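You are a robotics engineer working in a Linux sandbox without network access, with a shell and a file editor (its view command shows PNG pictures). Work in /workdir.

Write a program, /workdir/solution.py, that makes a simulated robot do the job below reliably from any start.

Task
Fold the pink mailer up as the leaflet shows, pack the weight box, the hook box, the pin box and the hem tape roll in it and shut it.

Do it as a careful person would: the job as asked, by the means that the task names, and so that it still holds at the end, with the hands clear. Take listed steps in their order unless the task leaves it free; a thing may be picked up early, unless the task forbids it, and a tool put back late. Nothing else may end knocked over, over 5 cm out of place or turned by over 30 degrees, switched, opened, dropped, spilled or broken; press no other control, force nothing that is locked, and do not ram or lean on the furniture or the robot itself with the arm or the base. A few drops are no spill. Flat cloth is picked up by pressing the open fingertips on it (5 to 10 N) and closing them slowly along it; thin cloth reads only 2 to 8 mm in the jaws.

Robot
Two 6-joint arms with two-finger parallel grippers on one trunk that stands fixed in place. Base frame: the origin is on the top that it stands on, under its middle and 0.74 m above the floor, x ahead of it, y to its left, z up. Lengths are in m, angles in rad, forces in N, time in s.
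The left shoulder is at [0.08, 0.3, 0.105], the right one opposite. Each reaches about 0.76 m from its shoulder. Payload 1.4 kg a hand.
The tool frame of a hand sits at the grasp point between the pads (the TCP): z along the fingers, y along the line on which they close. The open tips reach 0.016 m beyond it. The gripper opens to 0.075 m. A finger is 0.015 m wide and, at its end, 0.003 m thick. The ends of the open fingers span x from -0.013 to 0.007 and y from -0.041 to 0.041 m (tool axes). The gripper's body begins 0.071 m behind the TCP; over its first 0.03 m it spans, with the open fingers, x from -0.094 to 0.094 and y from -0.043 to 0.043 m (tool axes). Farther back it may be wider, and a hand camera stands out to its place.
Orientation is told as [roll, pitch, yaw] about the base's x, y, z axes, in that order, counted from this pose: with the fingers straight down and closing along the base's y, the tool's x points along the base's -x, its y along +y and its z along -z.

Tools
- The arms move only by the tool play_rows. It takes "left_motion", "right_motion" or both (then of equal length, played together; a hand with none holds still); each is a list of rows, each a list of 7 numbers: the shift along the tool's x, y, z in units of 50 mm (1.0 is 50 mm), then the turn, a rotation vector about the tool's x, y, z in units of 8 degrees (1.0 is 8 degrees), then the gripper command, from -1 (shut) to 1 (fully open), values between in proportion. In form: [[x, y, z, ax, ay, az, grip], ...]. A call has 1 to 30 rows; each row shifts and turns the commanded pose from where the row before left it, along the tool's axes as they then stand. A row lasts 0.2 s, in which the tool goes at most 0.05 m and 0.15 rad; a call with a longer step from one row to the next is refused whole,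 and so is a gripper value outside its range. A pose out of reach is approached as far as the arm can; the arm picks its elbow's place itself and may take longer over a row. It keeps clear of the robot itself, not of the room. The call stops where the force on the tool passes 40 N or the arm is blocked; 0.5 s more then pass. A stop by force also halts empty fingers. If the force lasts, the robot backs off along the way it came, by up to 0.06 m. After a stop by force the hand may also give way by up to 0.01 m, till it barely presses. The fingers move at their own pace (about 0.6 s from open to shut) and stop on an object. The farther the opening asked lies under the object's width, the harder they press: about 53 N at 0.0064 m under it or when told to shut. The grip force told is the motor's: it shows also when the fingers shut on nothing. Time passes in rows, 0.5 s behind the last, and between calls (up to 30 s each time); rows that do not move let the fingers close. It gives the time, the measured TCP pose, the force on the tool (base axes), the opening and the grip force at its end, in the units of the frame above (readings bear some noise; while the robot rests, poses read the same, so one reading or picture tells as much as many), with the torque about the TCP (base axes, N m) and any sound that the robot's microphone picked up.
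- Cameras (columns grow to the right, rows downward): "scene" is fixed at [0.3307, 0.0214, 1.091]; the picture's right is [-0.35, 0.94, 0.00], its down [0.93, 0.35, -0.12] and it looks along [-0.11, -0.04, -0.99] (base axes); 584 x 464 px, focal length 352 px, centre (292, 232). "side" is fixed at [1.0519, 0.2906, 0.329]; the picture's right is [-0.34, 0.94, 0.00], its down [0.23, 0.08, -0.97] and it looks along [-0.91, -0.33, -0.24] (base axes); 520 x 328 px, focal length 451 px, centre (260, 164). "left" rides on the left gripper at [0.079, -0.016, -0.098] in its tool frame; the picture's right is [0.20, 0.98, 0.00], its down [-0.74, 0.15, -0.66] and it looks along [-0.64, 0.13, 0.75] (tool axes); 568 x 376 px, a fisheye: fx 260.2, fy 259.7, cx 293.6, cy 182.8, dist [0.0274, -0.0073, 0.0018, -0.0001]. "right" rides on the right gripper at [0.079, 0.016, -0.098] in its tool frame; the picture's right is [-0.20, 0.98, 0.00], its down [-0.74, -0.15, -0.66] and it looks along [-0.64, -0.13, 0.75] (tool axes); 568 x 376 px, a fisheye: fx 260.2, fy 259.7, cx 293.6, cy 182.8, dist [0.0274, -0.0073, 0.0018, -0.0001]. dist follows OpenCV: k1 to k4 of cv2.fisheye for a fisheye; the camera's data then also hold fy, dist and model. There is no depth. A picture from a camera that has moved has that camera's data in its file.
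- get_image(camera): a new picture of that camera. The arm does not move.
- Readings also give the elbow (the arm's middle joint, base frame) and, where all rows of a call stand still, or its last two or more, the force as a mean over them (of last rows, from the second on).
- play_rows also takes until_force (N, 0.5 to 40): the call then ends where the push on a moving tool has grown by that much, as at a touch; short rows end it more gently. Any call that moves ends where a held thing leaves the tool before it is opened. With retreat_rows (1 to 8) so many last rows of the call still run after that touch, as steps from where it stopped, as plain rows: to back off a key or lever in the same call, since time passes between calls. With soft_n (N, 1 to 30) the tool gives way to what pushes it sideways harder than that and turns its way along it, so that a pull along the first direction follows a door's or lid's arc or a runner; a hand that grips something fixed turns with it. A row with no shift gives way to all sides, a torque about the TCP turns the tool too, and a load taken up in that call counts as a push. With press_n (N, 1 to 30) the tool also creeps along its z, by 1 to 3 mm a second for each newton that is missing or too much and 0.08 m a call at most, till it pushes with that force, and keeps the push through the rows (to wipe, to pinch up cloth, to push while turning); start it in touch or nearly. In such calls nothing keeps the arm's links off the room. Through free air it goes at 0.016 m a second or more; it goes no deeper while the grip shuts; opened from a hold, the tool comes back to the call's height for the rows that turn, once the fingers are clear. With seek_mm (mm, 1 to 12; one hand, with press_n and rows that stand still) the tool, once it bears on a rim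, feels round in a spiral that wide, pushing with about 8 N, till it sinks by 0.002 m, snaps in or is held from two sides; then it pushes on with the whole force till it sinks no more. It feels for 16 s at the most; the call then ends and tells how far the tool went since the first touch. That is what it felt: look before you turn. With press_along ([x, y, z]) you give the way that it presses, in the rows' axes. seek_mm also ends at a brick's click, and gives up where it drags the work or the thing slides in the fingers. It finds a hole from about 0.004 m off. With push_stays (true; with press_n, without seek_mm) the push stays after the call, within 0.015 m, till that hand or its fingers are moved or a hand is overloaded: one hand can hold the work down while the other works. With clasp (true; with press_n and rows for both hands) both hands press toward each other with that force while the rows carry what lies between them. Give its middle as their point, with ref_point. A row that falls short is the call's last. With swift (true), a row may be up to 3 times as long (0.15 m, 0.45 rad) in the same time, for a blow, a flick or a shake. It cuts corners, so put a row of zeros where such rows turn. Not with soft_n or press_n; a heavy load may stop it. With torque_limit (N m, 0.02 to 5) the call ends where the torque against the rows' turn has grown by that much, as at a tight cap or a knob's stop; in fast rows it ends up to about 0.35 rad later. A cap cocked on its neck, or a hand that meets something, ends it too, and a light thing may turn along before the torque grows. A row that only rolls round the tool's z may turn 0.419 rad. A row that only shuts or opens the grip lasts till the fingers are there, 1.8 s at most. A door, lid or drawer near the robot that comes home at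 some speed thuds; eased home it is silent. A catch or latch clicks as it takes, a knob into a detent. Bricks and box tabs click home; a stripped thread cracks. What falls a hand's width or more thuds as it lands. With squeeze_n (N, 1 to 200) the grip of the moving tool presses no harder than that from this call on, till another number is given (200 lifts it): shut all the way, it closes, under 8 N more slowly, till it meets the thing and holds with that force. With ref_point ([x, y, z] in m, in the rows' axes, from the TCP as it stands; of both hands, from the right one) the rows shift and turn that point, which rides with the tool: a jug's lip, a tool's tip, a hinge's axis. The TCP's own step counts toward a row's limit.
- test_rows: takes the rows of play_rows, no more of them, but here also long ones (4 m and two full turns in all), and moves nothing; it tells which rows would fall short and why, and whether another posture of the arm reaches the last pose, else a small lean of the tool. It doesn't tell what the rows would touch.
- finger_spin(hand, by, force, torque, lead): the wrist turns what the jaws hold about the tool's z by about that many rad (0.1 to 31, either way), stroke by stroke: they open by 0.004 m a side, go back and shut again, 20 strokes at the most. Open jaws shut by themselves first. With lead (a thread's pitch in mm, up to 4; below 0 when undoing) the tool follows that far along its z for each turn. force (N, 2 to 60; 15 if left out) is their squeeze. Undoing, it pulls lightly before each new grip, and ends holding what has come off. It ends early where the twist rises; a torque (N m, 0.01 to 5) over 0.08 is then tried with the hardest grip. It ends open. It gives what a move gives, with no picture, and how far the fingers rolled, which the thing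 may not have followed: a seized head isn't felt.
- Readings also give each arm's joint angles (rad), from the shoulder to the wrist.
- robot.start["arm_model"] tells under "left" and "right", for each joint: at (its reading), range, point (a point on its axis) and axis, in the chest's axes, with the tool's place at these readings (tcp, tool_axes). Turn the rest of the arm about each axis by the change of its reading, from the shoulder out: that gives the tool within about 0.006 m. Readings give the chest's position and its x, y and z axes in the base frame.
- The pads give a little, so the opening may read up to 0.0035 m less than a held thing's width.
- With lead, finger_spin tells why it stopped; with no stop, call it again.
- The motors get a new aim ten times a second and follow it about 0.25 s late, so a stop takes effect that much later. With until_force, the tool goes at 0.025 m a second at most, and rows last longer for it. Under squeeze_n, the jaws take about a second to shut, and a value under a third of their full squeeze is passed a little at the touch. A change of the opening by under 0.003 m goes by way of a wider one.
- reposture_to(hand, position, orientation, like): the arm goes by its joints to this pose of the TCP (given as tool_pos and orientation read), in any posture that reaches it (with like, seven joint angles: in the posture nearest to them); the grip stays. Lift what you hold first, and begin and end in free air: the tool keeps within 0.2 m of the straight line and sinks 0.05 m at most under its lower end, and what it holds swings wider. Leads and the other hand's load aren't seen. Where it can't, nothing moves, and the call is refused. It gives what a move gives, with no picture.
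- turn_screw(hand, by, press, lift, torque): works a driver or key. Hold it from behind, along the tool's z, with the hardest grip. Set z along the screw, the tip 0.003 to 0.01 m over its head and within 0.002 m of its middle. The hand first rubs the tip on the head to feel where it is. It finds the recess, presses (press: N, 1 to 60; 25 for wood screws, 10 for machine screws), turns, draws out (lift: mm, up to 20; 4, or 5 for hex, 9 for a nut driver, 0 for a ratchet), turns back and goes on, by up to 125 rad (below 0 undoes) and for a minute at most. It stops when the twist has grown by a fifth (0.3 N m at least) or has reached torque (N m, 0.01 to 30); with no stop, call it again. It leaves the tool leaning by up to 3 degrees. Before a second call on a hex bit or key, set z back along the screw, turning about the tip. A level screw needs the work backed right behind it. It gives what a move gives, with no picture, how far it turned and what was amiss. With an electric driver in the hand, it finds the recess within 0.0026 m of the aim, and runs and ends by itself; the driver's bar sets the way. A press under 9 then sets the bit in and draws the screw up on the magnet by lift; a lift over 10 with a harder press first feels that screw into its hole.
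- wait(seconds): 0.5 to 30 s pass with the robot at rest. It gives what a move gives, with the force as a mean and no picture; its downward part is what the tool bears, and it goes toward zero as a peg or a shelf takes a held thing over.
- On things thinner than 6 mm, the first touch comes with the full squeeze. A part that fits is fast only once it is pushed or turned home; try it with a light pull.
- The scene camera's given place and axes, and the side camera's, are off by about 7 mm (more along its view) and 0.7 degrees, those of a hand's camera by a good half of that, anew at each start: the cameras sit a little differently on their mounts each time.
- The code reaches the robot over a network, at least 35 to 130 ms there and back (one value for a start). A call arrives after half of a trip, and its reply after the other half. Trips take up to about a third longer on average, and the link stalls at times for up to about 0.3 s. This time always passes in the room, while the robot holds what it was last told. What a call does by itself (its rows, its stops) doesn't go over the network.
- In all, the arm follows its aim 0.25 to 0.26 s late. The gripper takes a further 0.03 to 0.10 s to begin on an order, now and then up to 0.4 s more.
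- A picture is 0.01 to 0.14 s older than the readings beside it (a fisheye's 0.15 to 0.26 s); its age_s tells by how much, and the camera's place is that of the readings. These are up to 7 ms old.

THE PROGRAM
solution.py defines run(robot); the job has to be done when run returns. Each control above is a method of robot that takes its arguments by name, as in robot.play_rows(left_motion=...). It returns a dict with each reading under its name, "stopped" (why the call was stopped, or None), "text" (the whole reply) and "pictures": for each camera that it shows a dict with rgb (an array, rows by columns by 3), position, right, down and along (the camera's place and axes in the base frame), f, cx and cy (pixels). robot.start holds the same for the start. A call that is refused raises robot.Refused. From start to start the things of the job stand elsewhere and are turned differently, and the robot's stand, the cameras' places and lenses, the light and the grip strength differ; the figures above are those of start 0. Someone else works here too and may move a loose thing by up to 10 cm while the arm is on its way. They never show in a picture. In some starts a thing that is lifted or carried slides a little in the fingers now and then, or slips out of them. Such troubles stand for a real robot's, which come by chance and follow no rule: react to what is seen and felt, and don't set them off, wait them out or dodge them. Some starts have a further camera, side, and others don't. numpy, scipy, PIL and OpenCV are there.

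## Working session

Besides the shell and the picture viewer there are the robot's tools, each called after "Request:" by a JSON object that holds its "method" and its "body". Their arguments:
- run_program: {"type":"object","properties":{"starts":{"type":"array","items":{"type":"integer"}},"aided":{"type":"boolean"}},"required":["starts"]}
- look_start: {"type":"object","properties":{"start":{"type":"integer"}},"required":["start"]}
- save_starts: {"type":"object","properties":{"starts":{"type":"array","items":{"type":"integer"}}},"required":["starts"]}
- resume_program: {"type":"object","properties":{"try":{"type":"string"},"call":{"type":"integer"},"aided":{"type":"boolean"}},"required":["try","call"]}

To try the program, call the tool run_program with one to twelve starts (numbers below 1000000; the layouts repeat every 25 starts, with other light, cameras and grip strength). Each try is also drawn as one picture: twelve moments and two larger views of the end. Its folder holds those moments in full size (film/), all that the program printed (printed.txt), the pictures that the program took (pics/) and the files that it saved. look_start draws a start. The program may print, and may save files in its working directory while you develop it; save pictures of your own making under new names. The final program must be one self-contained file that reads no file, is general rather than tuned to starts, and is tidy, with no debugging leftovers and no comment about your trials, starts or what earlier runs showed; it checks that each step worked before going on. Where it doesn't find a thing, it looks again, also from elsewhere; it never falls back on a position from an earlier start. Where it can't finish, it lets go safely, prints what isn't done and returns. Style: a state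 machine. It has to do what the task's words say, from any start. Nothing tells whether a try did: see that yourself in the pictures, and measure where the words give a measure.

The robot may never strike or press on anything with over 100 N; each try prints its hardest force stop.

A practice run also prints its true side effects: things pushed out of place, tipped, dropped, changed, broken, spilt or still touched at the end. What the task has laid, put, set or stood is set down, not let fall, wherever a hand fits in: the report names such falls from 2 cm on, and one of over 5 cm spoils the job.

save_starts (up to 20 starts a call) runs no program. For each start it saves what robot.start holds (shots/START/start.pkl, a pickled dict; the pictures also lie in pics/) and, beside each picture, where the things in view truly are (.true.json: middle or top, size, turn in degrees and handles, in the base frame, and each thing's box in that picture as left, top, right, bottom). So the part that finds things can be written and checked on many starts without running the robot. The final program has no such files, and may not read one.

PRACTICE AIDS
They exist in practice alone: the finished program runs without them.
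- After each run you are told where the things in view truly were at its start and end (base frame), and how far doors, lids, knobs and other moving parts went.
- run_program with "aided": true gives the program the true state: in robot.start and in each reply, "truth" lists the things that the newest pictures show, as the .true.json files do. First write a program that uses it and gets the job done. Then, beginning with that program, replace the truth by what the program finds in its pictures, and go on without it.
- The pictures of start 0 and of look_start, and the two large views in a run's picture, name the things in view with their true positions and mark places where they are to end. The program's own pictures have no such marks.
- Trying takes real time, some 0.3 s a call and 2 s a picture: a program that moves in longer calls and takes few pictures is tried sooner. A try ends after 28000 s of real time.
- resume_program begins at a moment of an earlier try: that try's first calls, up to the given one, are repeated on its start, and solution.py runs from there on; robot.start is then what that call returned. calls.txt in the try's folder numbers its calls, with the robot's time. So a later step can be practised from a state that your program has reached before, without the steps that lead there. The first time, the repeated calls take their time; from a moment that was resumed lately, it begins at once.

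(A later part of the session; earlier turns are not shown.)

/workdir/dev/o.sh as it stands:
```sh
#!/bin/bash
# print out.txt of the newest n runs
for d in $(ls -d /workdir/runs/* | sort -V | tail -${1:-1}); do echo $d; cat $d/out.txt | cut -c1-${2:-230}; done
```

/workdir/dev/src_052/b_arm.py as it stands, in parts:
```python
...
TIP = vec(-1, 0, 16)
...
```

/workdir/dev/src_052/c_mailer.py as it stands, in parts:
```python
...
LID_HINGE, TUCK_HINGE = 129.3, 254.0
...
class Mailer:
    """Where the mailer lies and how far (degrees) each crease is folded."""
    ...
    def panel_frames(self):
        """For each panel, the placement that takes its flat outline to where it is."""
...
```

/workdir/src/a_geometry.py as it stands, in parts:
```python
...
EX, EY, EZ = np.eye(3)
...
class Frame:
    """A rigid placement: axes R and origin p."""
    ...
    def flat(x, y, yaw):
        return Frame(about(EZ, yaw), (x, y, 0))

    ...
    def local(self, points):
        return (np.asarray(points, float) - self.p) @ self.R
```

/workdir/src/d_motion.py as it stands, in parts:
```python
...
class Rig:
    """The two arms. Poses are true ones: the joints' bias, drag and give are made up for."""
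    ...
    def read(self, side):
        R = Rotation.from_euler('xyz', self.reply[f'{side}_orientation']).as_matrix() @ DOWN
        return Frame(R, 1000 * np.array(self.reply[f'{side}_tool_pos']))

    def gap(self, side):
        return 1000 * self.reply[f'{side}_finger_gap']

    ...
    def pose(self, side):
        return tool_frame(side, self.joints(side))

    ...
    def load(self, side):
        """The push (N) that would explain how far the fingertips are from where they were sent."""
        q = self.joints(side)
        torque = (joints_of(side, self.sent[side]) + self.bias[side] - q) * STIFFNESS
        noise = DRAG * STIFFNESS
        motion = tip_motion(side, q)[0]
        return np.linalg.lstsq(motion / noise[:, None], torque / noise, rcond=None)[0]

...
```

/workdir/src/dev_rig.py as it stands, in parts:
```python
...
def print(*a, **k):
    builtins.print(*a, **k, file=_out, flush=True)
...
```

```bash
cd /workdir/src; cat g_job.py
```

```text
# ---------------------------------------------------------------- the job

REST_POSE = {side: Frame(lean(0, 10, 180), (330, -MIRROR[side] * 300, 150)) for side in SIDES}
REGRIP = 60.0
DWELL = 8.0


class Job:
    def __init__(self, rig, edge, tray, mailer):
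        self.rig, self.edge, self.tray, self.mailer = rig, edge, tray, mailer
        self.hold = None

    @property
    def shape(self):
        return self.mailer.moved(Frame())

    @property
    def room(self):
        return [(self.edge, vec(-2000, 0, -100), vec(2000, 2000, 0)), self.tray] + FEET

    def go(self, side, pose, gap=0.0):
        self.rig.travel(side, pose, gap, self.room + self.mailer.blocks())

    def park(self, side):
        if np.linalg.norm(self.rig.told[side].pose.p - REST_POSE[side].p) > 5:
            self.go(side, REST_POSE[side], self.rig.told[side].gap)

    def withdraw(self, side, distance=40.0):
        told = self.rig.told[side]
        self.rig.move(side, [Aim(told.pose, told.gap), Aim(backed(side, told.pose, distance), told.gap, 20)])

    def stroke(self, stages, alike=False):
        """The way through the stages from where the mailer lies, clear of the other arm as it stands."""
        stroke = Stroke(stages, self.mailer.frame, self.room, self.rig.balls(OTHER[stages[0].side]), alike)
        print('   stroke', stroke.side, round(stroke.cost), stroke.note)
        return stroke

    def press(self, side, aim):
        """Set the shut fingertips down and bear on the card."""
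        self.go(side, Frame(p=EZ * 21) @ aim.pose)
        down = Frame(p=-EZ * 8) @ aim.pose
        self.rig.move(side, [Aim(down, 0, SLOW), Aim(down, 0, SLOW, aim.push[2] * EZ)])

    # ---- where to work

    def crowding(self, shape, centres, yaw):
        """How badly the mailer would fit at each centre: clear of the tray and the robot, and safe on the table."""
        turned = Frame.flat(0, 0, yaw)
        points = turned(shape.rim_points()) + centres[:, None]
        raised = points[:, points[0, :, 2] > 6]
        robot = np.minimum(np.linalg.norm(raised[..., :2], axis=-1).min(1) - POST_RADIUS, block_gaps(raised, 0, FEET))
        tray = block_gaps(points, 0, [self.tray])
        inside = np.minimum(*(self.edge.local(centres + turned(point))[:, 1] for point in (vec(0, -20, 0), BALANCE)))
        return shortfall(robot, 28, 3) + shortfall(tray, 14, 2.5) + shortfall(inside, 42, 3)

    def station(self, usual, stages, holding, alike=False):
        """The place, near the usual one, where both hands have most room; and the strokes of worker and holder there."""
        here, shape, places = self.mailer.frame, self.shape, []
        grid = np.mgrid[-80:81:20, -100:101:20, 0:1].reshape(3, -1).T + vec(*usual[:2], 0)
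        for yaw in usual[2] + np.arange(-45, 46, 15):
            away = ((grid[:, :2] - usual[:2]) ** 2).sum(1) / 30 ** 2 + ((yaw - usual[2]) / 12) ** 2
            places += [(8 + cost, Frame.flat(*centre[:2], yaw)) for cost, centre in zip(self.crowding(shape, grid, yaw) + away, grid)]
        places = [(self.crowding(shape, here.p[None], here.yaw)[0] / 2, here)] + sorted(places, key=lambda place: place[0])[:60]
        best, tried = (np.inf,), 0
        for prior, frame in places:
            if best[0] < prior + 18:
                break
            tried += 1
            try:
                work = Stroke(stages, frame, self.room, None, alike)
                if prior + work.cost < best[0]:
                    hold = Stroke([holding], frame, self.room, work.balls())
                    best = min(best, (prior + work.cost + hold.cost, frame, work, hold), key=lambda choice: choice[0])
            except Trouble:
                continue
        if best[0] > 400:
            raise Trouble('there is no room for the hands')
        print('   station', tried, round(best[0]), best[1].p[:2], round(best[1].yaw % 360), 'work', round(best[2].cost), 'hold', round(best[3].cost))
        return best[1:]

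    def way_to(self, goal):
        """Places through which the mailer can slide and turn to a goal."""
        start = self.mailer.frame
        if goal is start:
            return [start]
        sweep = (goal.yaw - start.yaw + 120) % 360 - 120
        count = int(max(abs(sweep) / 15, np.linalg.norm(goal.p - start.p) / 40)) + 2
        yaws = start.yaw + np.linspace(0, sweep, count)[1:-1]
        grid = np.mgrid[-140:141:10, -140:141:10, 0:1].reshape(3, -1).T + goal.p
        grid = grid[self.edge.local(grid)[:, 1] > 40]
        costs = [self.crowding(self.shape, grid, yaw) + ((grid - goal.p) ** 2).sum(1) / 120 ** 2 for yaw in yaws]
        chain, cost = cheapest_chain([start.p[None]] + [grid] * len(yaws) + [goal.p[None]], [np.zeros(1)] + costs + [np.zeros(1)], 1 / 25)
        print('   way', round(cost))
        return [start] + [Frame.flat(*grid[k, :2], yaw) for k, yaw in zip(chain[1:], yaws)] + [goal]

    # ---- holding and carrying

    def take_hold(self, side, grip):
        """Pinch a panel and bring it to the grip's slope."""
        pose = grip.found(self.mailer)
        self.go(side, backed(side, pose, 48), 40)
        self.rig.move(side, [Aim(pose, 40, 12)])
        closing = [Aim(pose, gap) for gap in (20, 10, 0, 0)]
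        if 'ear' not in grip.panel:
            closing.append(Aim(self.mailer.frame @ grip.pose, 0, 6))
            self.mailer = self.mailer.folded(grip.angles)
        self.rig.move(side, closing)
        print('   gap', self.rig.gap(side))
        self.hold = (side, grip)
        self.look('gripped')

    def carry(self, frames):
        side = self.hold[0]
        held = self.mailer.frame.inverse() @ self.rig.told[side].pose
        raised = [Aim(Frame(p=EZ * 2) @ frame @ held, 0, 18) for frame in frames]
        self.rig.move(side, raised + [Aim(frames[-1] @ held, 0)])
        self.mailer = self.mailer.moved(frames[-1])

    def let_go(self):
        if self.hold:
            (side, _), self.hold = self.hold, None
            pose = self.rig.told[side].pose
            self.rig.move(side, [Aim(pose, 0)] + [Aim(pose, 40)] * 3 + [Aim(backed(side, pose, 50), 40, 20)])
            self.look('let go')

    def legs(self, grips, frames, last_side, others):
        """Holds and the stretches of the way that they carry, with few changes of grip.

        The last hold may be asked to be a given hand's, and to keep clear of the other arm's postures.
        """
        holds = [(side, grip) for side in SIDES for grip in grips]
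        stages = [gripping(side, grips, self.shape) for side in SIDES]
        costs = [np.hstack([stage.rate(frame, self.room)[1] for stage in stages]) for frame in frames]
        ahead = np.hstack([stage.rate(frames[-1], self.room, others)[1] + (0 if last_side in (stage.side, None) else np.inf)
                           for stage in stages])
        choices = []
        for cost in costs[::-1]:
            best = (ahead + cost).argmin()
            changed = REGRIP + ahead[best] + cost[best]
            choices.insert(0, (best, changed < ahead))
            ahead = cost + np.minimum(changed, ahead)
        now, legs = holds.index(self.hold) if self.hold in holds else None, []
        for frame, (best, change) in zip(frames, choices):
            if legs:
                legs[-1][1].append(frame)
            if now is None or change[now]:
                now = best
            if not legs or legs[-1][0] != holds[now]:
                legs.append((holds[now], [frame]))
        print('   legs', np.round(ahead.min()), [(s, describe(g.pose.R), g.pose(TIP).round().tolist(), len(f)) for (s, g), f in legs])
        return legs

    def bring(self, grips, goal, last_side=None, others=None):
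        """Slide and turn the mailer to a goal, and keep hold of it."""
        for hold, stretch in self.legs(grips, self.way_to(goal), last_side, others):
            if hold != self.hold:
                self.let_go()
                self.park(OTHER[hold[0]])
                self.take_hold(*hold)
            if len(stretch) > 1:
                self.park(OTHER[hold[0]])
                self.carry(stretch)
                self.look('carried')

    # ---- the folds

    def drag_to_edge(self):
        """Slide the blank till the front wall juts out over the table's edge."""
        here, base = self.edge.local(self.mailer.frame.p), self.edge.local(BASE['right'])
        goal = self.edge(vec(max(here[0], base[0] + 207), HALF_WIDTH + 16, 0))
        for attempt in range(4):
            frame = self.mailer.frame
            shift = frame.local(goal)
            if np.linalg.norm(shift) < 9:
                return
            points = BALANCE + unit(shift) * 60 + EZ * CARD + np.outer((0, 1), shift)
            push = unit(shift) * 10 * FRICTION - EZ * 7
            first, last = self.stroke([pressing('left', point, self.shape.blocks(), push) for point in points]).aims
            self.press('left', first)
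            way, gone = frame.R @ unit(shift), 0.0
            while (goal - self.mailer.frame.p) @ way > 4 and self.mailer.frame.local(first.pose(TIP) + way * gone)[1] > -58:
                gone += min(40, 1.3 * (goal - self.mailer.frame.p) @ way + 3)
                R = between(first.pose, last.pose, min(1, gone / np.linalg.norm(shift))).R
                self.rig.move('left', [Aim(self.rig.told['left'].pose, 0, push=first.push),
                                       Aim(at_tip(R, first.pose(TIP) + way * gone - EZ * 8), 0, 6, first.push)])
                self.look('dragging', self.mailer.moved(Frame(p=way * 30) @ self.mailer.frame))
            self.rig.move('left', [Aim(self.rig.told['left'].pose, 0, push=-EZ * 3)])
            self.withdraw('left', 30)
            self.look('dragged')

    def fold_wall(self, wall):
        """The left hand pins the floor while the right hand pushes the wall over, then presses it down to set it."""
        stages, holding = wall_stages(self.shape, wall)
        self.park('right')
        work = Stroke(stages, self.mailer.frame, self.room)
        hold = Stroke([holding], self.mailer.frame, self.room, work.balls(slice(4, -3)))
        print('   press', round(hold.cost), hold.note)
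        self.press('left', hold.aims[0])
        aims = self.stroke(stages).aims
        self.go('right', aims[0].pose)
        self.run('right', aims[1:-3])
        self.rig.rest(DWELL)
        self.look('held')
        self.run('right', aims[-3:])
        self.mailer = self.mailer.folded({wall: 75, 'lid': -28} if wall == 'back wall' else
                                         {wall: 88, 'left front ear': -28, 'right front ear': -28})
        self.withdraw('left', 70)
        self.park('right')

    def raise_back_wall(self):
        goal, *_ = self.station(vec(215, -75, 230), *wall_stages(self.shape, 'back wall'))
        self.bring(FRONT_GRIPS + STEEP_GRIPS, goal)
        self.let_go()
        self.fold_wall('back wall')

    def fold_ear(self, ear, usual):
        side = ear.split()[0]
        goal, work, _ = self.station(usual, ear_stages(self.shape, ear), gripping(OTHER[side], FRONT_GRIPS, self.shape))
        self.bring(FRONT_GRIPS, goal, OTHER[side], work.balls())
        aims = self.stroke(ear_stages(self.shape, ear)).aims
        self.go(side, aims[0].pose)
        self.run(side, aims[1:-2])
        self.rig.rest(2)
        self.run(side, aims[-2:])
        self.mailer = self.mailer.folded({ear: 80})
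        self.look('ear')

    def fold_flap(self, side, usual):
        holder = OTHER[side]
        first = self.mailer.angles[f'{holder} inner wall'] < 80
        grips = EAR_GRIPS[holder] if first else END_GRIPS[holder]
        shape = self.shape.folded(grips[0].angles)
        goal, work, _ = self.station(usual, flap_stages(shape, side, first), gripping(holder, grips, shape))
        if first and goal is not self.mailer.frame:
            self.bring(FRONT_GRIPS, goal)
            goal = self.mailer.frame
        self.bring(grips, goal, holder, work.balls())
        mailer, panel = self.mailer, self.hold[1].panel
        aims = self.stroke(flap_stages(self.shape, side, first)).aims
        held = mailer.panel_frames()[panel].inverse() @ self.rig.told[holder].pose

        def holding(roll, back):
            """The holder rolls the box, leans the back wall to lift its ear over the flap, and stands it straight."""
            pose = mailer.folded({'back wall': back}).moved(mailer.frame @ rolled(side, roll)).panel_frames()[panel] @ held
            return Aim(pose, 0, STEADY, -EZ * (PIN if back > 90 else 4 if back < 80 else back - 87))

        self.rig.move(holder, [holding(0, 91)])
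        self.look('straight')
        self.rig.move(holder, [holding(*FLAP_STAGES[0][:2])])
        self.go(side, aims[0].pose)
        for (roll, back, *_), aim in zip(FLAP_STAGES[1:], aims[1:]):
            hold = holding(roll, back)
            self.together({side: aim, holder: hold})
        for gap in (28, 18, 10, 6):
            self.together({side: Aim(aims[-1].pose, gap, SLOW, -EZ * 1), holder: hold})
        astride = self.rig.pose(side)
        for gap in (9, 12, 24):
            self.together({side: Aim(astride, gap, SLOW), holder: hold})
        top = Frame(p=EZ * (WALL_HEIGHT + 2 - astride(TIP)[2]) - END[side] * 2 * mailer.frame.R[:, 0]) @ astride
        self.together({side: Aim(Frame(p=EZ * 16) @ top, 24), holder: hold})
        self.together({side: Aim(Frame(p=EZ * 16) @ top, 5), holder: hold})
        self.together({side: Aim(top, 5, SLOW), holder: hold})
        for force in (6, 12):
            self.together({side: Aim(Frame(p=-EZ * 5) @ top, 5, SLOW, -EZ * force), holder: hold})
        self.withdraw(side, 40)
        self.mailer = self.mailer.folded(dict.fromkeys(end_parts(side), 90))
        self.look('flap')

    def together(self, aims):
        self.rig.play(self.rig.paired_rows(aims), True)

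    def run(self, side, aims):
        self.rig.move(side, aims)

    # ---- packing

    def pack(self, name, side='left'):
        notion, frame = NOTIONS[name], self.notions[name]
        self.let_go()
        self.park(OTHER[side])
        grips, others = notion.grips(), self.rig.balls(OTHER[side])
        loose = [NOTIONS[other].block(place) for other, place in self.notions.items() if other != name]
        bare = [block for block in self.room if block is not self.tray]
        wide = min(FULL_GAP, notion.width + 24)
        placing = sum(hand_stage(side, [place @ grip for grip in grips], self.shape.blocks(), notion.width)
                      .rate(self.mailer.frame, self.room, others)[1] for place in notion.way_in())
        turns = [frame @ Frame.flat(0, 0, yaw) for yaw in range(0, 360, 20 if notion.round else 180)]
        picking = [hand_stage(side, [turned @ grip for grip in grips], loose + self.mailer.blocks(), wide)
                   .rate(Frame(), bare, others)[1] for turned in turns]
        costs = np.array(picking) + placing + [(grip.R[2, 0] * 4) ** 2 for grip in grips]
        if costs.min() > 400:
            raise Trouble(f'the {name} is out of reach')
        which, grip = np.unravel_index(costs.argmin(), costs.shape)
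        print('   pack', name, costs.min().round(), np.round(placing).tolist())
        grip, pose = grips[grip], turns[which] @ grips[grip]
        print('   ', describe(pose.R), describe(self.mailer.frame.R @ grip.R))
        self.go(side, backed(side, pose, 45), wide)
        self.rig.move(side, [Aim(pose, wide, 8)] + [Aim(pose, notion.width - 10)] * 4)
        self.look(f'gap {self.rig.gap(side):.1f}')
        above, down = [self.mailer.frame @ place @ grip for place in notion.way_in()]
        shut = self.rig.told[side].gap
        self.rig.move(side, [Aim(backed(side, pose, 70), shut, 15)])
        self.rig.travel(side, above, shut, self.room + self.mailer.blocks(), 40)
        self.look(f'gap {self.rig.gap(side):.1f} load {self.rig.load(side)}')
        self.run(side, [Aim(Frame(p=EZ * 10) @ down, shut, 12), Aim(down, shut, SLOW)])
        self.rig.move(side, [Aim(down, notion.width + 6)] * 3 + [Aim(above, notion.width + 6, 14)])
        self.look('packed')

    def make_room(self, side='left'):
        first, *rest = self.stroke(sweep_stages(side, self.shape), True).aims
        self.go(side, first.pose, first.gap)
        self.run(side, rest)
        self.look('packed')

    # ---- shutting

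    def move_to_finish(self):
        shape = self.shape.folded(dict.fromkeys(WINGS, 88))
        goal, *_ = self.station(vec(265, 0, 272), tuck_stages(shape, 'right'), gripping('left', END_GRIPS['left'], shape), True)
        self.bring(END_GRIPS['left'], goal, 'left')

    def fold_wing(self, side):
        holder = OTHER[side]
        self.let_go()
        self.park(side)
        shape = self.shape.folded(TUCK_GRIPS[holder][0].angles)
        work = Stroke(wing_stages(shape, side), self.mailer.frame, self.room)
        hold = Stroke([gripping(holder, TUCK_GRIPS[holder], shape)], self.mailer.frame, self.room, work.balls())
        print('   hold', round(hold.cost), hold.note)
        self.take_hold(holder, TUCK_GRIPS[holder][hold.chain[0]])
        held = self.rig.told[holder].pose
        self.rig.move(holder, [Aim(held, 0, push=-EZ * 7)])
        self.look('pressed')
        aims = self.stroke(wing_stages(self.shape, side)).aims
        self.go(side, aims[0].pose)
        stages = [{side: aim, holder: Aim(held, 0, push=-aim.push / 2 - EZ * 7)} for aim in aims]
        self.rig.follow(stages[1:-3], holder, 4)
        self.rig.rest(4)
        for stage in stages[-3:]:
            self.together(stage)
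        self.mailer = self.mailer.folded({f'{side} lid wing': 88})
        self.look('wing')

    def crease_tuck(self, side):
        self.let_go()
        self.park(OTHER[side])
        aims = self.stroke(tuck_stages(self.shape, side), True).aims
        first = self.shape.folded(dict(zip(('lid', 'tuck flap'), TUCK_STOPS[0]))).moved(self.mailer.frame)
        shift = (self.mailer.panel_frames()['tuck flap'] @ first.panel_frames()['tuck flap'].inverse())(aims[0].pose(TIP))
        pose = at_tip(aims[0].pose.R, shift)
        self.go(side, backed(side, pose, 48), 40)
        self.rig.move(side, [Aim(pose, 40, 12)] + [Aim(pose, gap) for gap in (20, 10, 0, 0)])
        self.look(f'gap {self.rig.gap(side):.1f}')
        self.run(side, [Aim(aim.pose, 0, 8, aim.push) for aim in aims[:-2]])
        last = aims[-3].pose
        self.rig.move(side, [Aim(last, 0)] + [Aim(last, 26)] * 3 + aims[-2:])
        self.mailer = self.mailer.folded({'lid': 12, 'tuck flap': 52})
        self.look('creased')

    def shut(self, side):
        first, *aims = self.stroke(shut_stages(self.shape, side), True).aims
        self.go(side, first.pose, first.gap)
        self.rig.follow([{side: Aim(aim.pose, aim.gap, 6, aim.push)} for aim in aims])
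        self.rig.rest(6)
        self.withdraw(side, 40)
        self.mailer = self.mailer.folded({'lid': 90, 'tuck flap': 90})
        self.look('shut')
```

```bash
cd /workdir/src; for f in dev_rig.py dev_job.py x4.py x5.py mk.sh o.sh fake.py ang.py; do echo "### $f"; cat $f; done
```

```text
### dev_rig.py


import pickle, builtins, time
_out = open('out.txt', 'w')
def print(*a, **k):
    builtins.print(*a, **k, file=_out, flush=True)
np.set_printoptions(precision=1, suppress=True, linewidth=200)
LOG = []; STATE = None
SHORT = {n: ''.join(w[0] for w in n.split()) if n != 'lid' else 'lid' for n in CREASES}
class Spy:
    """Wraps the robot: logs every call and keeps the newest truth."""
    def __init__(self, robot):
        self.robot, self.start, self.Refused = robot, robot.start, robot.Refused
        self.job = None; self.n = 0; self.angles = dict.fromkeys(CREASES, 0.0); self.things = {}; self.fresh = set(); self.last = robot.start
        
        if STATE: self.angles.update(STATE['angles']); self.things.update(STATE['things']); self.n=STATE['n']
        self.take(robot.start); LOG.append(dict(n=0, name='start', r=robot.start))
    def take(self, r):
        self.fresh = set()
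        for t in r.get('truth') or []:
            self.things[t['name']] = t
            if t['name'].startswith('pink') and 'now' in t: self.angles[t['name'][12:]] = t['now']; self.fresh.add(t['name'][12:])
    def __getattr__(self, name):
        def call(**kw):
            r = getattr(self.robot, name)(**kw); self.n += 1; self.take(r)
            if 'left_tool_pos' in r: self.last = r
            LOG.append(dict(n=self.n, name=name, kw=kw, r=r, last=self.last, angles=dict(self.angles), fresh=set(self.fresh), state=self.state()))
            odd = [k + ': ' + str(r[k])[:150] for k in r if not (k.startswith(('left_', 'right_', 'chest')) or 'joints allow' in k or k in ('text', 't', 'truth', 'pictures', 'stopped', 'stops so far', 'arm_model', 'taken'))]
            if r.get('stopped') or odd: print('   !', self.n, r.get('stopped'), odd)
            return r
        return call
    def state(self):
        if not self.job: return None
        g=self.job.rig; f=lambda F:(F.R.tolist(),F.p.tolist())
        return dict(sent={s:f(g.sent[s]) for s in SIDES},told={s:(f(a.pose),float(a.gap),a.push.tolist()) for s,a in g.told.items()},slack={s:g.slack[s].tolist() for s in SIDES},
            angles={k:float(v) for k,v in self.angles.items()},things={k:v for k,v in self.things.items() if k in ('pink mailer','notions order tray') or k.endswith((' box','roll'))},hold=self.job.hold and (self.job.hold[0],all_grips().index(self.job.hold[1])))
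    def mailer(self):
        t = self.things['pink mailer']
        return Mailer(Frame.flat(t['centre'][0] * 1e3, t['centre'][1] * 1e3, t['yaw']), self.angles)
    def tell(self, tag=''):
        t = self.things.get('pink mailer')
        if t: print(f'  [{self.n} t={self.last["t"]:.0f}] {tag}', [round(v * 1e3) for v in t['centre']], t['yaw'], 'tilt', t['tilt'], ' '.join(f'{SHORT[k]}={v:.0f}' for k, v in self.angles.items() if abs(v) > 1.5 and k in self.fresh))
BIASES={(402,228):([-3.1,.3,1.8,.1,-1.7,2.],[-1,.3,.8,-1.3,-1.4,1.1]),(529,265):([-1.4,.65,1.05,.35,-.85,1.45],[-.45,-1.7,3.2,-3.7,1.6,-1.9]),
  (121,525):([.1,1,-.8,.7,1.6,-1.2],[-1,.1,0,-.8,-1.1,-.9])}
BIAS={s:np.zeros(6) for s in SIDES}
def aided_job(spy):
    t=spy.things['notions order tray']; key=tuple(round(v*1e3) for v in t['centre'][:2]); rig=Rig(spy)
    if key in BIASES: BIAS.update(right=np.radians(BIASES[key][0]),left=np.radians(BIASES[key][1]))
    rig.bias=BIAS
    for s in SIDES: rig.take_over(s,rig.told[s].gap)
    if STATE and STATE.get('sent'):
        for s in SIDES:
            rig.sent[s]=Frame(*STATE['sent'][s]); p,g,push=STATE['told'][s]; rig.told[s]=Aim(Frame(*p),g,push=push); rig.slack[s]=np.array(STATE['slack'][s])
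    tray=(Frame.flat(*key,t['yaw']),vec(-103,-80,0),vec(103,80,26))
    edge=Frame.flat(318,90,90) if key[1]>500 else Frame.flat(225,-225,45) if key!=(324,191) else Frame.flat(260,-260,45)
    return rig,edge,tray
def run(robot):
    spy = Spy(robot)
    try:
        main(spy)
    finally:
        pickle.dump(LOG, open('log.pkl', 'wb'))
def all_grips(): return FRONT_GRIPS+STEEP_GRIPS+sum(EAR_GRIPS.values(),[])+sum(END_GRIPS.values(),[])+sum(TUCK_GRIPS.values(),[])
### dev_job.py
def dev_job(spy):
    rig,edge,tray=aided_job(spy); job=Job(rig,edge,tray,spy.mailer())
    def look(tag='',guess=None):
        if job.fake: job.mailer=guess or job.mailer
        else: spy.tell(tag); job.mailer=spy.mailer()
        job.notions={n:Frame(about(EZ,t['yaw']),vec(*t['centre'][:2],t['foot_top_z'][0])*1e3) for n,t in spy.things.items() if n in NOTIONS}
        if tag in('packed','shut') and not job.fake: print('    ',[(n[:4],job.mailer.frame.local(f.p).round().tolist(),round(wrap(f.yaw-job.mailer.frame.yaw)),spy.things[n]['tilt']) for n,f in job.notions.items()])
    def run(side,aims):
        for k,a in enumerate(aims):
            rig.move(side,[a])
            if not job.fake: spy.tell(f'{k} err {job.mailer.frame.R.T@(rig.pose(side)(TIP)-a.pose(TIP))} load {job.mailer.frame.R.T@rig.load(side)} |{np.linalg.norm(a.push):.1f}|')
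    def together(aims):
        rig.play(rig.paired_rows(aims),True); side=next(iter(aims)); a=aims[side]; R=job.mailer.frame.R.T
        job.fake or spy.tell(f'err {R@(rig.pose(side)(TIP)-a.pose(TIP))} load {R@rig.load(side)} ff {R@a.push} gap {a.gap:.0f}/{rig.gap(side):.1f}')
    job.together=together
    def watch(lags,extra):
        R=job.mailer.frame.R.T
        job.fake or spy.tell(' '.join(f'{s[0]} lag {R@l} x {R@extra[s]} ff {R@(rig.told[s].push-extra[s])}' for s,l in lags.items()))
    rig.watch=watch
    old_follow=rig.follow
    def follow(stages,*a,**k):
        if job.fake:
            for aims in stages: rig.play(rig.paired_rows(aims))
        else: old_follow(stages,*a,**k)
    rig.follow=follow
    if STATE and STATE.get('hold'): job.hold=(STATE['hold'][0],all_grips()[STATE['hold'][1]])
    spy.job=job; job.slow=run; job.look=look; job.fake=isinstance(spy.robot,globals().get('Fake',int))
    if job.fake: spy.robot.job=job
    return job
### x4.py
def main(spy):
    job=dev_job(spy); job.look()
    if job.fake:
        h=job.edge.local(job.mailer.frame.p); job.mailer.frame.p=job.edge(vec(max(h[0],job.edge.local(BASE['right'])[0]+207),80,0))
    job.drag_to_edge()
    job.fold_wall('front wall'); job.look('front')
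    job.raise_back_wall(); job.look('back')
    job.fold_ear('right front ear',vec(240,-55,275))
    job.fold_ear('right back ear',vec(230,-55,270))
    job.fold_ear('left front ear',vec(250,-75,270))
    job.fold_ear('left back ear',vec(250,-75,270))
    job.fold_flap('left',vec(250,-85,270))
    job.fold_flap('right',vec(230,10,285))
### x5.py
def main(spy):
    job=dev_job(spy); job.look(); job.run=job.slow
    job.fold_wing('right'); job.fold_wing('left')
    job.crease_tuck('right'); job.shut('right')
    job.park('right'); job.park('left'); job.rig.rest(20); job.look('shut')
### mk.sh
#!/bin/bash
# mk.sh xN.py [RUN CALL]
cd /workdir/src; cat [a-z]_*.py dev_rig.py dev_job.py $1 > ../solution.py
[ -n "$2" ] && python3 - $2 $3 >> ../solution.py <<'EOP'
import sys,pickle,glob
L=pickle.load(open(glob.glob(f'../runs/{sys.argv[1]}*/log.pkl')[0],'rb')); e=[e for e in L if e['n']==int(sys.argv[2])][0]
st=e.get('state') or dict(angles=e['angles'],things={t['name']:t for t in L[0]['r']['truth'] if t['name']=='notions order tray'})
print('STATE =',repr({**st,'n':e['n']}))
EOP
python3 -m py_compile ../solution.py
### o.sh
#!/bin/bash
# print out.txt of the newest n runs, compactly
for d in $(ls -d /workdir/runs/* | sort -V | tail -${1:-1}); do echo $d; cat $d/out.txt | sed -E 's/ +/ /g; s/\[ /[/g; s/ \]/]/g; s/ t=[0-9]+\]/]/; s/ tilt 0//; s/([0-9])\.[0-9]?([] ])/\1\2/g' | cut -c1-${2:-230}; done
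### fake.py
"""Kinematic stand-in for the robot, to dry-run solution.py offline."""
import pickle,sys,numpy as np
exec(open('/workdir/solution.py').read())
import sys; _out=sys.stdout
class Fake:
    class Refused(Exception): pass
    def __init__(self,start):
        self.start=start; self.r=dict(start); rig=Rig(self); self.T={s:rig.read(s) for s in SIDES}; self.r['stopped']=None
    def put(self,s,T,gap):
        q,room=solve_joints(s,T.R,T.p); q=q[0]; m=MIRROR[s]
        if room[0]<-2e-2: print('   FAKE: out of reach',s,np.round(q,2).tolist())
        self.T[s]=T; self.r[s+'_tool_pos']=list(T.p/1e3); self.r[s+'_orientation']=list(Rotation.from_matrix(T.R@DOWN).as_euler('xyz'))
        self.r[s+'_joint angles']=[m*q[0],q[1],0,q[2],q[3],m*q[4]+np.pi/2,m*q[5]]; self.r[s+'_finger_gap']=gap/1e3
    def play_rows(self,left_motion=None,right_motion=None,**kw):
        n=len(left_motion or right_motion); worst=1e9; low=1e9
        for k in range(n):
            for s,m in (('left',left_motion),('right',right_motion)):
                if m:
                    r=np.array(m[k]); assert np.linalg.norm(r[:3])<=1 and np.linalg.norm(r[3:6])*np.radians(8)<=.15
                    self.put(s,self.T[s]@Frame(turn(r[3:6]*np.radians(8)),r[:3]*50),(r[6]+1)*37.5)
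            rig=Rig.__new__(Rig); rig.reply=self.r; rig.bias=BIAS; b={s:arm_balls(s,rig.joints(s),rig.gap(s)) for s in SIDES}
            worst=min(worst,robot_gaps(b['left'],b['right'])[0],robot_gaps(b['right'])[0])
            low=min(low,*[block_gaps(b[s][:,FINGER_COUNT:HAND_COUNT],RADII[FINGER_COUNT:HAND_COUNT],self.job.room)[0] for s in SIDES])
        if worst<14 or low<6: print('   FAKE: robot gap %.0f, table gap %.0f'%(worst,low))
        self.r['t']+=n*.2+.6; self.r=dict(self.r); return self.r
    def wait(self,seconds): self.r['t']+=seconds; return self.r
    def get_image(self,camera): return dict(pictures={camera:self.start['pictures'].get(camera)},truth=self.r.get('truth'))
def load_start(arg):
    import json,glob
    if ':' in arg:
        d,n=arg.split(':'); L=pickle.load(open(glob.glob(f'/workdir/runs/{d}*/log.pkl')[0],'rb')); e=[e for e in L if e['n']==int(n)][0]
        return {**L[0]['r'],**e['last'],'pictures':L[0]['r']['pictures']}
    s=pickle.load(open(f'/workdir/shots/{arg}/start.pkl','rb')); s['truth']=sum([json.load(open(f))['things'] for f in glob.glob(f'/workdir/shots/{arg}/pics/*.true.json')],[]); return s
if __name__=='__main__':
    for a in sys.argv[1:]:
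        f=Fake(load_start(a)); t=time.time()
        try: main(Spy(f))
        except Trouble as e: print('TROUBLE',e,[x.name for x in __import__('traceback').extract_tb(e.__traceback__)][2:])
        print(a,'robot time',round(f.r['t']),'cpu',round(time.time()-t,1))
### ang.py
"""ang.py RUN a b: angles and tips (mailer frame) per call"""
import sys,pickle,glob,numpy as np
for f in ('a_geometry','b_arm','c_mailer'): exec(open(f+'.py').read())
np.set_printoptions(precision=0,suppress=True,linewidth=200)
L=pickle.load(open(glob.glob(f'../runs/{sys.argv[1]}*/log.pkl')[0],'rb'))
SH=lambda n: ''.join(w[0] for w in n.split()) if n!='lid' else 'lid'
for e in L:
    if int(sys.argv[2])<=e['n']<=int(sys.argv[3]) and 'kw' in e:
        st=e['state']; m=st['things']['pink mailer']; F=Frame.flat(m['centre'][0]*1e3,m['centre'][1]*1e3,m['yaw'])
        print(e['n'],{k[0]:len(v) if isinstance(v,list) else v for k,v in e['kw'].items()},F.p[:2],round(F.yaw),*[f"{s[0]}{F.local(Frame(*st['told'][s][0])(TIP))}" for s in SIDES],' '.join(f"{SH(k)}={e['angles'][k]:.0f}" for k in e['fresh'] if abs(e['angles'][k])>2))
```

```bash
cd /workdir/src; ./o.sh 1 200 | sed -E 's/ (lfe|lbe|low|lwt|liw|rfe|rbe|row|rwt|riw)=[0-9]+//g; s/, /,/g' | sed -n '1,/creased/p'
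```

```text
/workdir/runs/059_start4
 [178] [304,-2,2] -89 fw=86 bw=88 lid=-21
 hold 0 0 45>-89 c91
 gap 0.0
 [181] gripped [304,-2,2] -89 bw=88 lid=-23
 [182] pressed [304,-2,2] -89 bw=88 lid=-23
 stroke right 10 0 6 0 0 0 0 0 1 0 0 0 60>91 c-154 | 60>91 c-130
 [184] r lag [0 0 2] x [0 0 0] ff [-0 -0 0] l lag [13 6 0] x [0 0 0] ff [0 0 -7] [304,-2,2] -89 bw=88 lid=-17 rlw=4
 [185] r lag [0 0 2] x [0 -0 0] ff [-0 -0 0] l lag [9 3 0] x [2 0 -1] ff [0 0 -7] [304,-2,2] -89 bw=88 lid=-17 rlw=4
 [186] r lag [-0 0 1] x [0 -0 1] ff [-0 -0 0] l lag [6 1 0] x [3 0 -1] ff [0 0 -7] [304,-2,2] -89 bw=88 lid=-17 rlw=3
 [187] r lag [0 1 -0] x [0 0 1] ff [-0 -1 0] l lag [5 0 0] x [3 0 -1] ff [0 0 -7] [296,0,2] -93 bw=88 lid=-15 rlw=4
 [188] r lag [0 1 0] x [0 0 1] ff [-0 -1 0] l lag [4 1 0] x [3 0 -1] ff [0 0 -7] [296,0,2] -93 bw=88 lid=-15 rlw=4
 [189] r lag [-0 2 -1] x [0 0 1] ff [-0 -1 0] l lag [4 1 0] x [3 0 -1] ff [0 0 -7] [295,0,2] -93 bw=88 lid=-15 rlw=3
 [190] r lag [1 -0 -1] x [0 0 1] ff [-1 -1 0] l lag [3 1 0] x [3 0 -1] ff [0 0 -7] [290,9,2] -95 bw=88 lid=-15 rlw=4
 [191] r lag [3 -3 -4] x [0 0 1] ff [-2 -0 0] l lag [1 1 0] x [3 0 -1] ff [1 0 -7] [287,12,2] -96 bw=88 lid=-13 rlw=3
 [192] r lag [2 -0 -3] x [1 0 0] ff [-2 -0 0] l lag [0 2 0] x [3 0 -1] ff [1 0 -7] [286,12,2] -96 bw=88 lid=-12 rlw=3
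 [193] r lag [2 -0 -3] x [2 -0 0] ff [-2 -0 0] l lag [0 1 0] x [3 1 -1] ff [1 0 -7] [286,12,2] -96 bw=88 lid=-12 rlw=3
 [194] r lag [-0 -4 1] x [3 -0 -0] ff [-3 0 -0] l lag [-0 3 0] x [3 1 -1] ff [1 -0 -6] [286,12,2] -96 bw=88 lid=-13 rlw=3
 [195] r lag [0 -3 1] x [3 -0 0] ff [-3 0 -0] l lag [-1 2 0] x [3 1 -1] ff [1 -0 -6] [286,12,2] -96 bw=88 lid=-12 rlw=3
 [196] r lag [-1 -6 0] x [3 -1 0] ff [-3 2 -1] l lag [-1 2 0] x [3 1 -1] ff [1 -1 -6] [285,13,2] -97 bw=88 lid=-13 rlw=2
 [197] r lag [-1 -4 0] x [3 -2 0] ff [-3 2 -1] l lag [-1 2 0] x [2 2 -1] ff [1 -1 -6] [285,13,2] -97 bw=88 lid=-12 rlw=2
 [198] r lag [-1 -3 0] x [3 -2 0] ff [-3 2 -1] l lag [-1 2 0] x [2 2 -1] ff [1 -1 -6] [285,13,2] -97 bw=88 lid=-12 rlw=3
 [199] r lag [-2 -5 3] x [2 -2 0] ff [-3 4 -1] l lag [0 4 0] x [2 2 -1] ff [1 -2 -6] [285,13,2] -97 bw=88 lid=-14 rlw=2
 [200] r lag [-1 -5 2] x [2 -3 1] ff [-3 4 -1] l lag [0 2 0] x [2 2 -1] ff [1 -2 -6] [285,13,2] -97 bw=88 lid=-14 rlw=2
 [201] r lag [-0 -5 1] x [2 -3 1] ff [-3 4 -1] l lag [0 3 0] x [2 2 -1] ff [1 -2 -6] [285,13,2] -97 bw=88 lid=-14 rlw=2
 [203] err [0 2 -1] load [1 -0 1] ff [0 0 0] gap 0/0 [282,14,2] -98 bw=88 lid=-13 rlw=3
 [204] err [0 0 -3] load [1 -0 2] ff [0 0 0] gap 0/0 [282,14,2] -98 bw=88 lid=-13
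 [205] err [0 -2 -1] load [1 -0 1] ff [0 0 0] gap 0/0 [282,14,2] -98 bw=88 lid=-13
 [205] wing [282,14,2] -98 bw=88 lid=-13
 [206] let go [282,14,2] -98 bw=88 lid=-18
 hold 0 0 45>82 c-98
 gap 2.8
 [210] gripped [279,12,2] -100 bw=88 lid=-4 tf=3
 [211] pressed [279,12,2] -100 bw=88 lid=-4 tf=3
 stroke left 8 0 4 0 0 0 0 0 1 0 0 0 60>-100 c-58 | 60>-100 c-100 | 60>-100 c-58
 [213] l lag [-1 1 2] x [0 0 0] ff [0 -0 0] r lag [-1 -6 0] x [0 0 0] ff [-0 0 -7] [279,12,2] -100 bw=88 lid=-4 tf=3 llw=14
 [214] l lag [0 1 2] x [-1 -0 0] ff [0 -0 0] r lag [-0 -2 0] x [-0 -0 0] ff [-0 0 -7] [279,12,2] -100 bw=88 lid=-2 llw=12
 [215] l lag [0 -1 2] x [-1 0 1] ff [0 -1 0] r lag [0 -0 0] x [-0 -1 0] ff [-0 0 -7] [276,12,2] -98 bw=89 lid=-3 llw=17
 [216] l lag [3 -0 0] x [-1 -0 1] ff [1 -1 0] r lag [0 0 0] x [-0 -1 0] ff [-0 0 -7] [275,12,2] -98 bw=89 lid=-3 llw=34
 [217] l lag [-0 -1 -5] x [0 0 1] ff [2 -0 0] r lag [0 0 0] x [-0 -1 0] ff [-1 0 -7] [275,12,2] -98 bw=89 lid=-3 llw=67
 [218] l lag [-1 -1 -5] x [0 -0 0] ff [2 -0 0] r lag [0 0 0] x [-0 -1 0] ff [-1 0 -7] [275,12,2] -98 bw=89 lid=-3 llw=69
 [219] l lag [-1 -1 -5] x [0 -0 -0] ff [2 -0 0] r lag [0 0 0] x [-0 -0 0] ff [-1 0 -7] [275,12,2] -98 bw=89 lid=-3 llw=69
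 [220] l lag [-0 -0 -3] x [0 -0 -1] ff [3 0 -0] r lag [0 1 0] x [0 -0 0] ff [-1 -0 -7] [275,12,2] -98 bw=89 lid=-3 llw=96
 [221] l lag [-1 -2 -3] x [0 -0 -1] ff [3 2 -0] r lag [0 2 0] x [0 -0 0] ff [-1 -1 -6] [275,12,2] -98 bw=89 lid=-3 llw=127
 [222] l lag [-0 -0 2] x [-0 -1 -1] ff [3 4 -0] r lag [0 2 0] x [0 -0 0] ff [-1 -2 -6] [275,12,2] -98 bw=89 lid=-3 llw=150
 [224] err [-0 -2 -1] load [-0 0 0] ff [0 0 0] gap 0/0 [275,12,2] -98 fw=86 bw=89 lid=-4 llw=118
 [225] err [-0 -0 -0] load [-0 -0 -0] ff [0 0 0] gap 0/0 [275,12,2] -98 bw=89 lid=-4 llw=92
 [226] err [0 -0 1] load [-0 0 -0] ff [0 0 0] gap 0/0 [275,12,2] -98 bw=89 lid=-4 llw=87
 [226] wing [275,12,2] -98 bw=89 lid=-4 llw=87
 [227] let go [274,13,2] -99 bw=89 lid=-10 tf=3 llw=87
 stroke right 51 0 0 0 0 0 1 1 4 25 21 60>84 c-108 | 61>72 c-75 | 66>62 c-53 | 76>54 c-42 | 88>51 c-39 | 90>51 c-39
 [230] gap 2 [272,14,2] -100 bw=89 lid=-10 llw=87
 [231] 0 err [-0 4 -1] load [-0 -0 -2] |2.0| [272,14,2] -100 bw=89 lid=-8 llw=87
 [232] 1 err [1 -4 3] load [-3 2 -4] |2.0| [271,14,2] -100 bw=89 lid=-8 tf=18 llw=87
 [233] 2 err [0 -0 6] load [-2 2 -3] |2.0| [270,13,2] -99 bw=89 lid=-14 tf=47 llw=87
 [234] 3 err [1 1 8] load [-1 1 -2] |2.0| [270,13,2] -99 bw=89 lid=-16 tf=75 llw=87
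 [235] 4 err [2 2 8] load [2 -2 -2] |2.0| [270,14,2] -99 bw=89 lid=-18 tf=103 llw=87
 [236] 5 err [2 2 11] load [1 -2 -3] |2.0| [270,15,2] -99 bw=89 lid=3 tf=82 llw=87
 [237] 6 err [2 3 14] load [0 -1 -3] |2.0| [270,16,2] -99 fw=86 bw=89 lid=21 tf=66 llw=87
 [238] 7 err [1 1 16] load [-1 0 -4] |2.0| [270,17,2] -99 fw=86 bw=89 lid=36 tf=55 llw=87
 [239] creased [270,17,2] -99 fw=86 lid=10 tf=52 llw=87
```

```bash
cd /workdir/src; cat > t.py <<'E'
import sys,pickle,glob,numpy as np
for f in ('a_geometry','b_arm','c_mailer','d_motion'): exec(open(f+'.py').read())
np.set_printoptions(precision=0,suppress=True,linewidth=200)
L=pickle.load(open(glob.glob(f'../runs/{sys.argv[1]}*/log.pkl')[0],'rb'))
B=dict(right=np.radians([-1.4,.65,1.05,.35,-.85,1.45]),left=np.radians([-.45,-1.7,3.2,-3.7,1.6,-1.9]))
for e in L:
    if int(sys.argv[2])<=e['n']<=int(sys.argv[3]) and 'kw' in e:
        st=e['state']; m=st['things']['pink mailer']; F=Frame.flat(m['centre'][0]*1e3,m['centre'][1]*1e3,m['yaw'])
        rig=Rig.__new__(Rig); rig.reply=e['last']; rig.bias=B
        T=rig.pose('right'); g=rig.gap('right'); fr=Mailer(F,e['angles']).panel_frames()
        a,b=[T(TIP+s*EY*g/2) for s in (1,-1)]
        if F.local(a)[1]>F.local(b)[1]: a,b=b,a
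        print(e['n'],'gap %.0f'%g,'front',F.local(a),'on tuck',fr['tuck flap'].local(a)-[0,TUCK_HINGE,0],'rear on lid',fr['lid'].local(b)-[0,TUCK_HINGE,0],round(e['angles']['lid']),round(e['angles']['tuck flap']))
E
python3 t.py 059 242 266; ls ../runs/059_start4/film
```

```text
242 gap 62 front [  7.  -2. 188.] on tuck [ 7. 33.  1.] rear on lid [  9. -11. -26.] 15 74
243 gap 62 front [  7.  -1. 188.] on tuck [ 7. 32.  1.] rear on lid [ 10. -11. -26.] 15 74
244 gap 62 front [  6. -32. 163.] on tuck [ 6. 34.  2.] rear on lid [  9. -27. -17.] 31 78
245 gap 62 front [  5. -52. 140.] on tuck [ 5. 38.  2.] rear on lid [  8. -36.  -6.] 42 79
246 gap 60 front [  4. -59. 119.] on tuck [ 4. 35.  2.] rear on lid [  6. -43.  -1.] 52 82
247 gap 61 front [  4. -60. 117.] on tuck [ 4. 34.  2.] rear on lid [  7. -44.  -1.] 53 82
248 gap 61 front [  4. -61. 116.] on tuck [ 4. 35.  1.] rear on lid [  6. -44.   0.] 54 82
249 gap 53 front [  5. -63. 100.] on tuck [ 5. 28.  1.] rear on lid [  6. -40.  -1.] 63 84
250 gap 53 front [  6. -65.  98.] on tuck [ 6. 29.  1.] rear on lid [  9. -38.  -1.] 64 80
251 gap 53 front [  7. -64.  99.] on tuck [ 7. 28.  2.] rear on lid [  9. -38.  -2.] 64 80
252 gap 43 front [  8. -68.  88.] on tuck [ 8. 25.  1.] rear on lid [ 13. -25.  -3.] 70 75
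253 gap 43 front [  7. -69.  87.] on tuck [ 7. 26.  1.] rear on lid [ 12. -25.  -3.] 71 75
254 gap 43 front [  7. -69.  87.] on tuck [ 7. 26.  0.] rear on lid [ 11. -24.  -3.] 71 75
255 gap 43 front [  4. -76.  73.] on tuck [ 4. 31. -1.] rear on lid [  8. -18.  -1.] 76 72
256 gap 43 front [  4. -78.  62.] on tuck [ 4. 34. -2.] rear on lid [  6. -14.  -0.] 79 71
257 gap 48 front [  1. -86.  65.] on tuck [ 1. 35. -1.] rear on lid [  5. -16.  -0.] 81 52
258 gap 48 front [  1. -87.  64.] on tuck [ 1. 36. -2.] rear on lid [  5. -15.   0.] 81 52
259 gap 48 front [  4. -92.  61.] on tuck [ 4. 37. -7.] rear on lid [  8. -12.   0.] 83 52
260 gap 60 front [   3. -106.   69.] on tuck [  3.  40. -22.] rear on lid [  8. -13.   1.] 86 45
261 gap 64 front [   2. -111.   70.] on tuck [  2.  46. -20.] rear on lid [  8. -13.   1.] 87 32
262 gap 64 front [   1. -113.   69.] on tuck [  1.  49. -18.] rear on lid [  7. -12.   2.] 87 29
263 gap 64 front [   1. -113.   69.] on tuck [  1.  49. -16.] rear on lid [  7. -12.   2.] 88 26
264 gap 64 front [   1. -113.   68.] on tuck [ 1. 52. -0.] rear on lid [  7. -12.   2.] 89 4
265 gap 64 front [   2. -112.   68.] on tuck [ 2. 52. -0.] rear on lid [  8. -12.   2.] 89 4
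266 gap 64 front [   2. -112.   68.] on tuck [ 2. 51.  1.] rear on lid [  8. -12.   2.] 89 3
00_454s.png
01_479s.png
02_479s.png
03_505s.png
04_532s.png
05_532s.png
06_562s.png
07_562s.png
08_592s.png
09_638s.png
10_638s.png
11_638s.png
```

```bash
cd /workdir/src; python3 - <<'E'
import pickle,glob,numpy as np
L=pickle.load(open(glob.glob('../runs/059*/log.pkl')[0],'rb'))
for e in L:
    if 244<=e['n']<=258 and 'kw' in e:
        r=e['r']; m=e['kw'].get('right_motion')
        print(e['n'],len(m),[round((x[6]+1)*37.5) for x in m],r['right_finger_gap'],r['right_gripper_force'],r['right_wrist_force'],r['stopped'])
print(L[-30]['r']['text'][:1500])
E
```

```text
244 8 [62, 62, 62, 62, 62, 62, 62, 62] 0.0623 0.2 [0.0, -1.2, 2.2] None
245 5 [62, 62, 62, 62, 62] 0.0623 0.1 [0.6, 0.0, 3.0] None
246 5 [62, 62, 61, 61, 61] 0.0605 1.1 [0.3, 0.7, 4.1] None
247 1 [61] 0.0608 1.9 [0.2, 0.3, 4.2] None
248 1 [61] 0.0608 2.2 [-0.4, -0.5, 2.9] None
249 2 [57, 53] 0.053 1.0 [-0.6, 2.2, 3.7] None
250 1 [53] 0.053 1.3 [-0.4, 2.4, 3.2] None
251 1 [53] 0.053 0.8 [-1.6, 1.0, 2.1] None
252 2 [48, 43] 0.0434 0.8 [-1.0, 3.1, 3.7] None
253 1 [43] 0.0434 0.2 [-0.6, -0.8, 2.6] None
254 1 [43] 0.0434 0.2 [-1.0, -1.1, 2.7] None
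255 3 [43, 43, 43] 0.0434 0.1 [-0.7, 0.6, 2.9] None
256 3 [43, 43, 43] 0.0434 0.4 [0.0, -1.8, 4.0] None
257 3 [45, 46, 48] 0.0484 0.3 [-0.2, -0.4, 1.3] None
258 1 [48] 0.0484 0.7 [0.8, 0.5, 1.9] None
t: 579.1
left_tool_pos: [0.3314, 0.2997, 0.1505]
left_orientation: [-0.002, -0.174, -0.002]
left_wrist_force: [0.0, -0.3, -0.3]
left_ft_torque: [-0.03, 0.04, 0.02]
left_finger_gap: 0.0
left_gripper_force: 41.3
left_joint angles: [0.0, 0.009, 0.0, 1.7, 1.258, 1.569, -0.002]
left_elbow: [0.0821, 0.3002, 0.369]
right_tool_pos: [0.3081, -0.0008, 0.2459]
right_orientation: [0.003, -0.632, 1.416]
right_wrist_force: [-0.6, 0.1, -0.2]
right_ft_torque: [-0.03, -0.03, 0.01]
right_finger_gap: 0.0623
right_gripper_force: 0.1
right_joint angles: [0.782, 0.19, 0.0, 1.187, 1.232, 1.211, -0.536]
right_elbow: [0.1102, -0.2512, 0.3639]
right joints allow a turn about the tool's z of: [2.618, -1.571]
chest position: [0.0002, 0.0001, 0.1049]
chest axes: [[1.0, 0.0, 0.0], [0.0, 1.0, 0.0], [0.0, 0.0, 1.0]]
```

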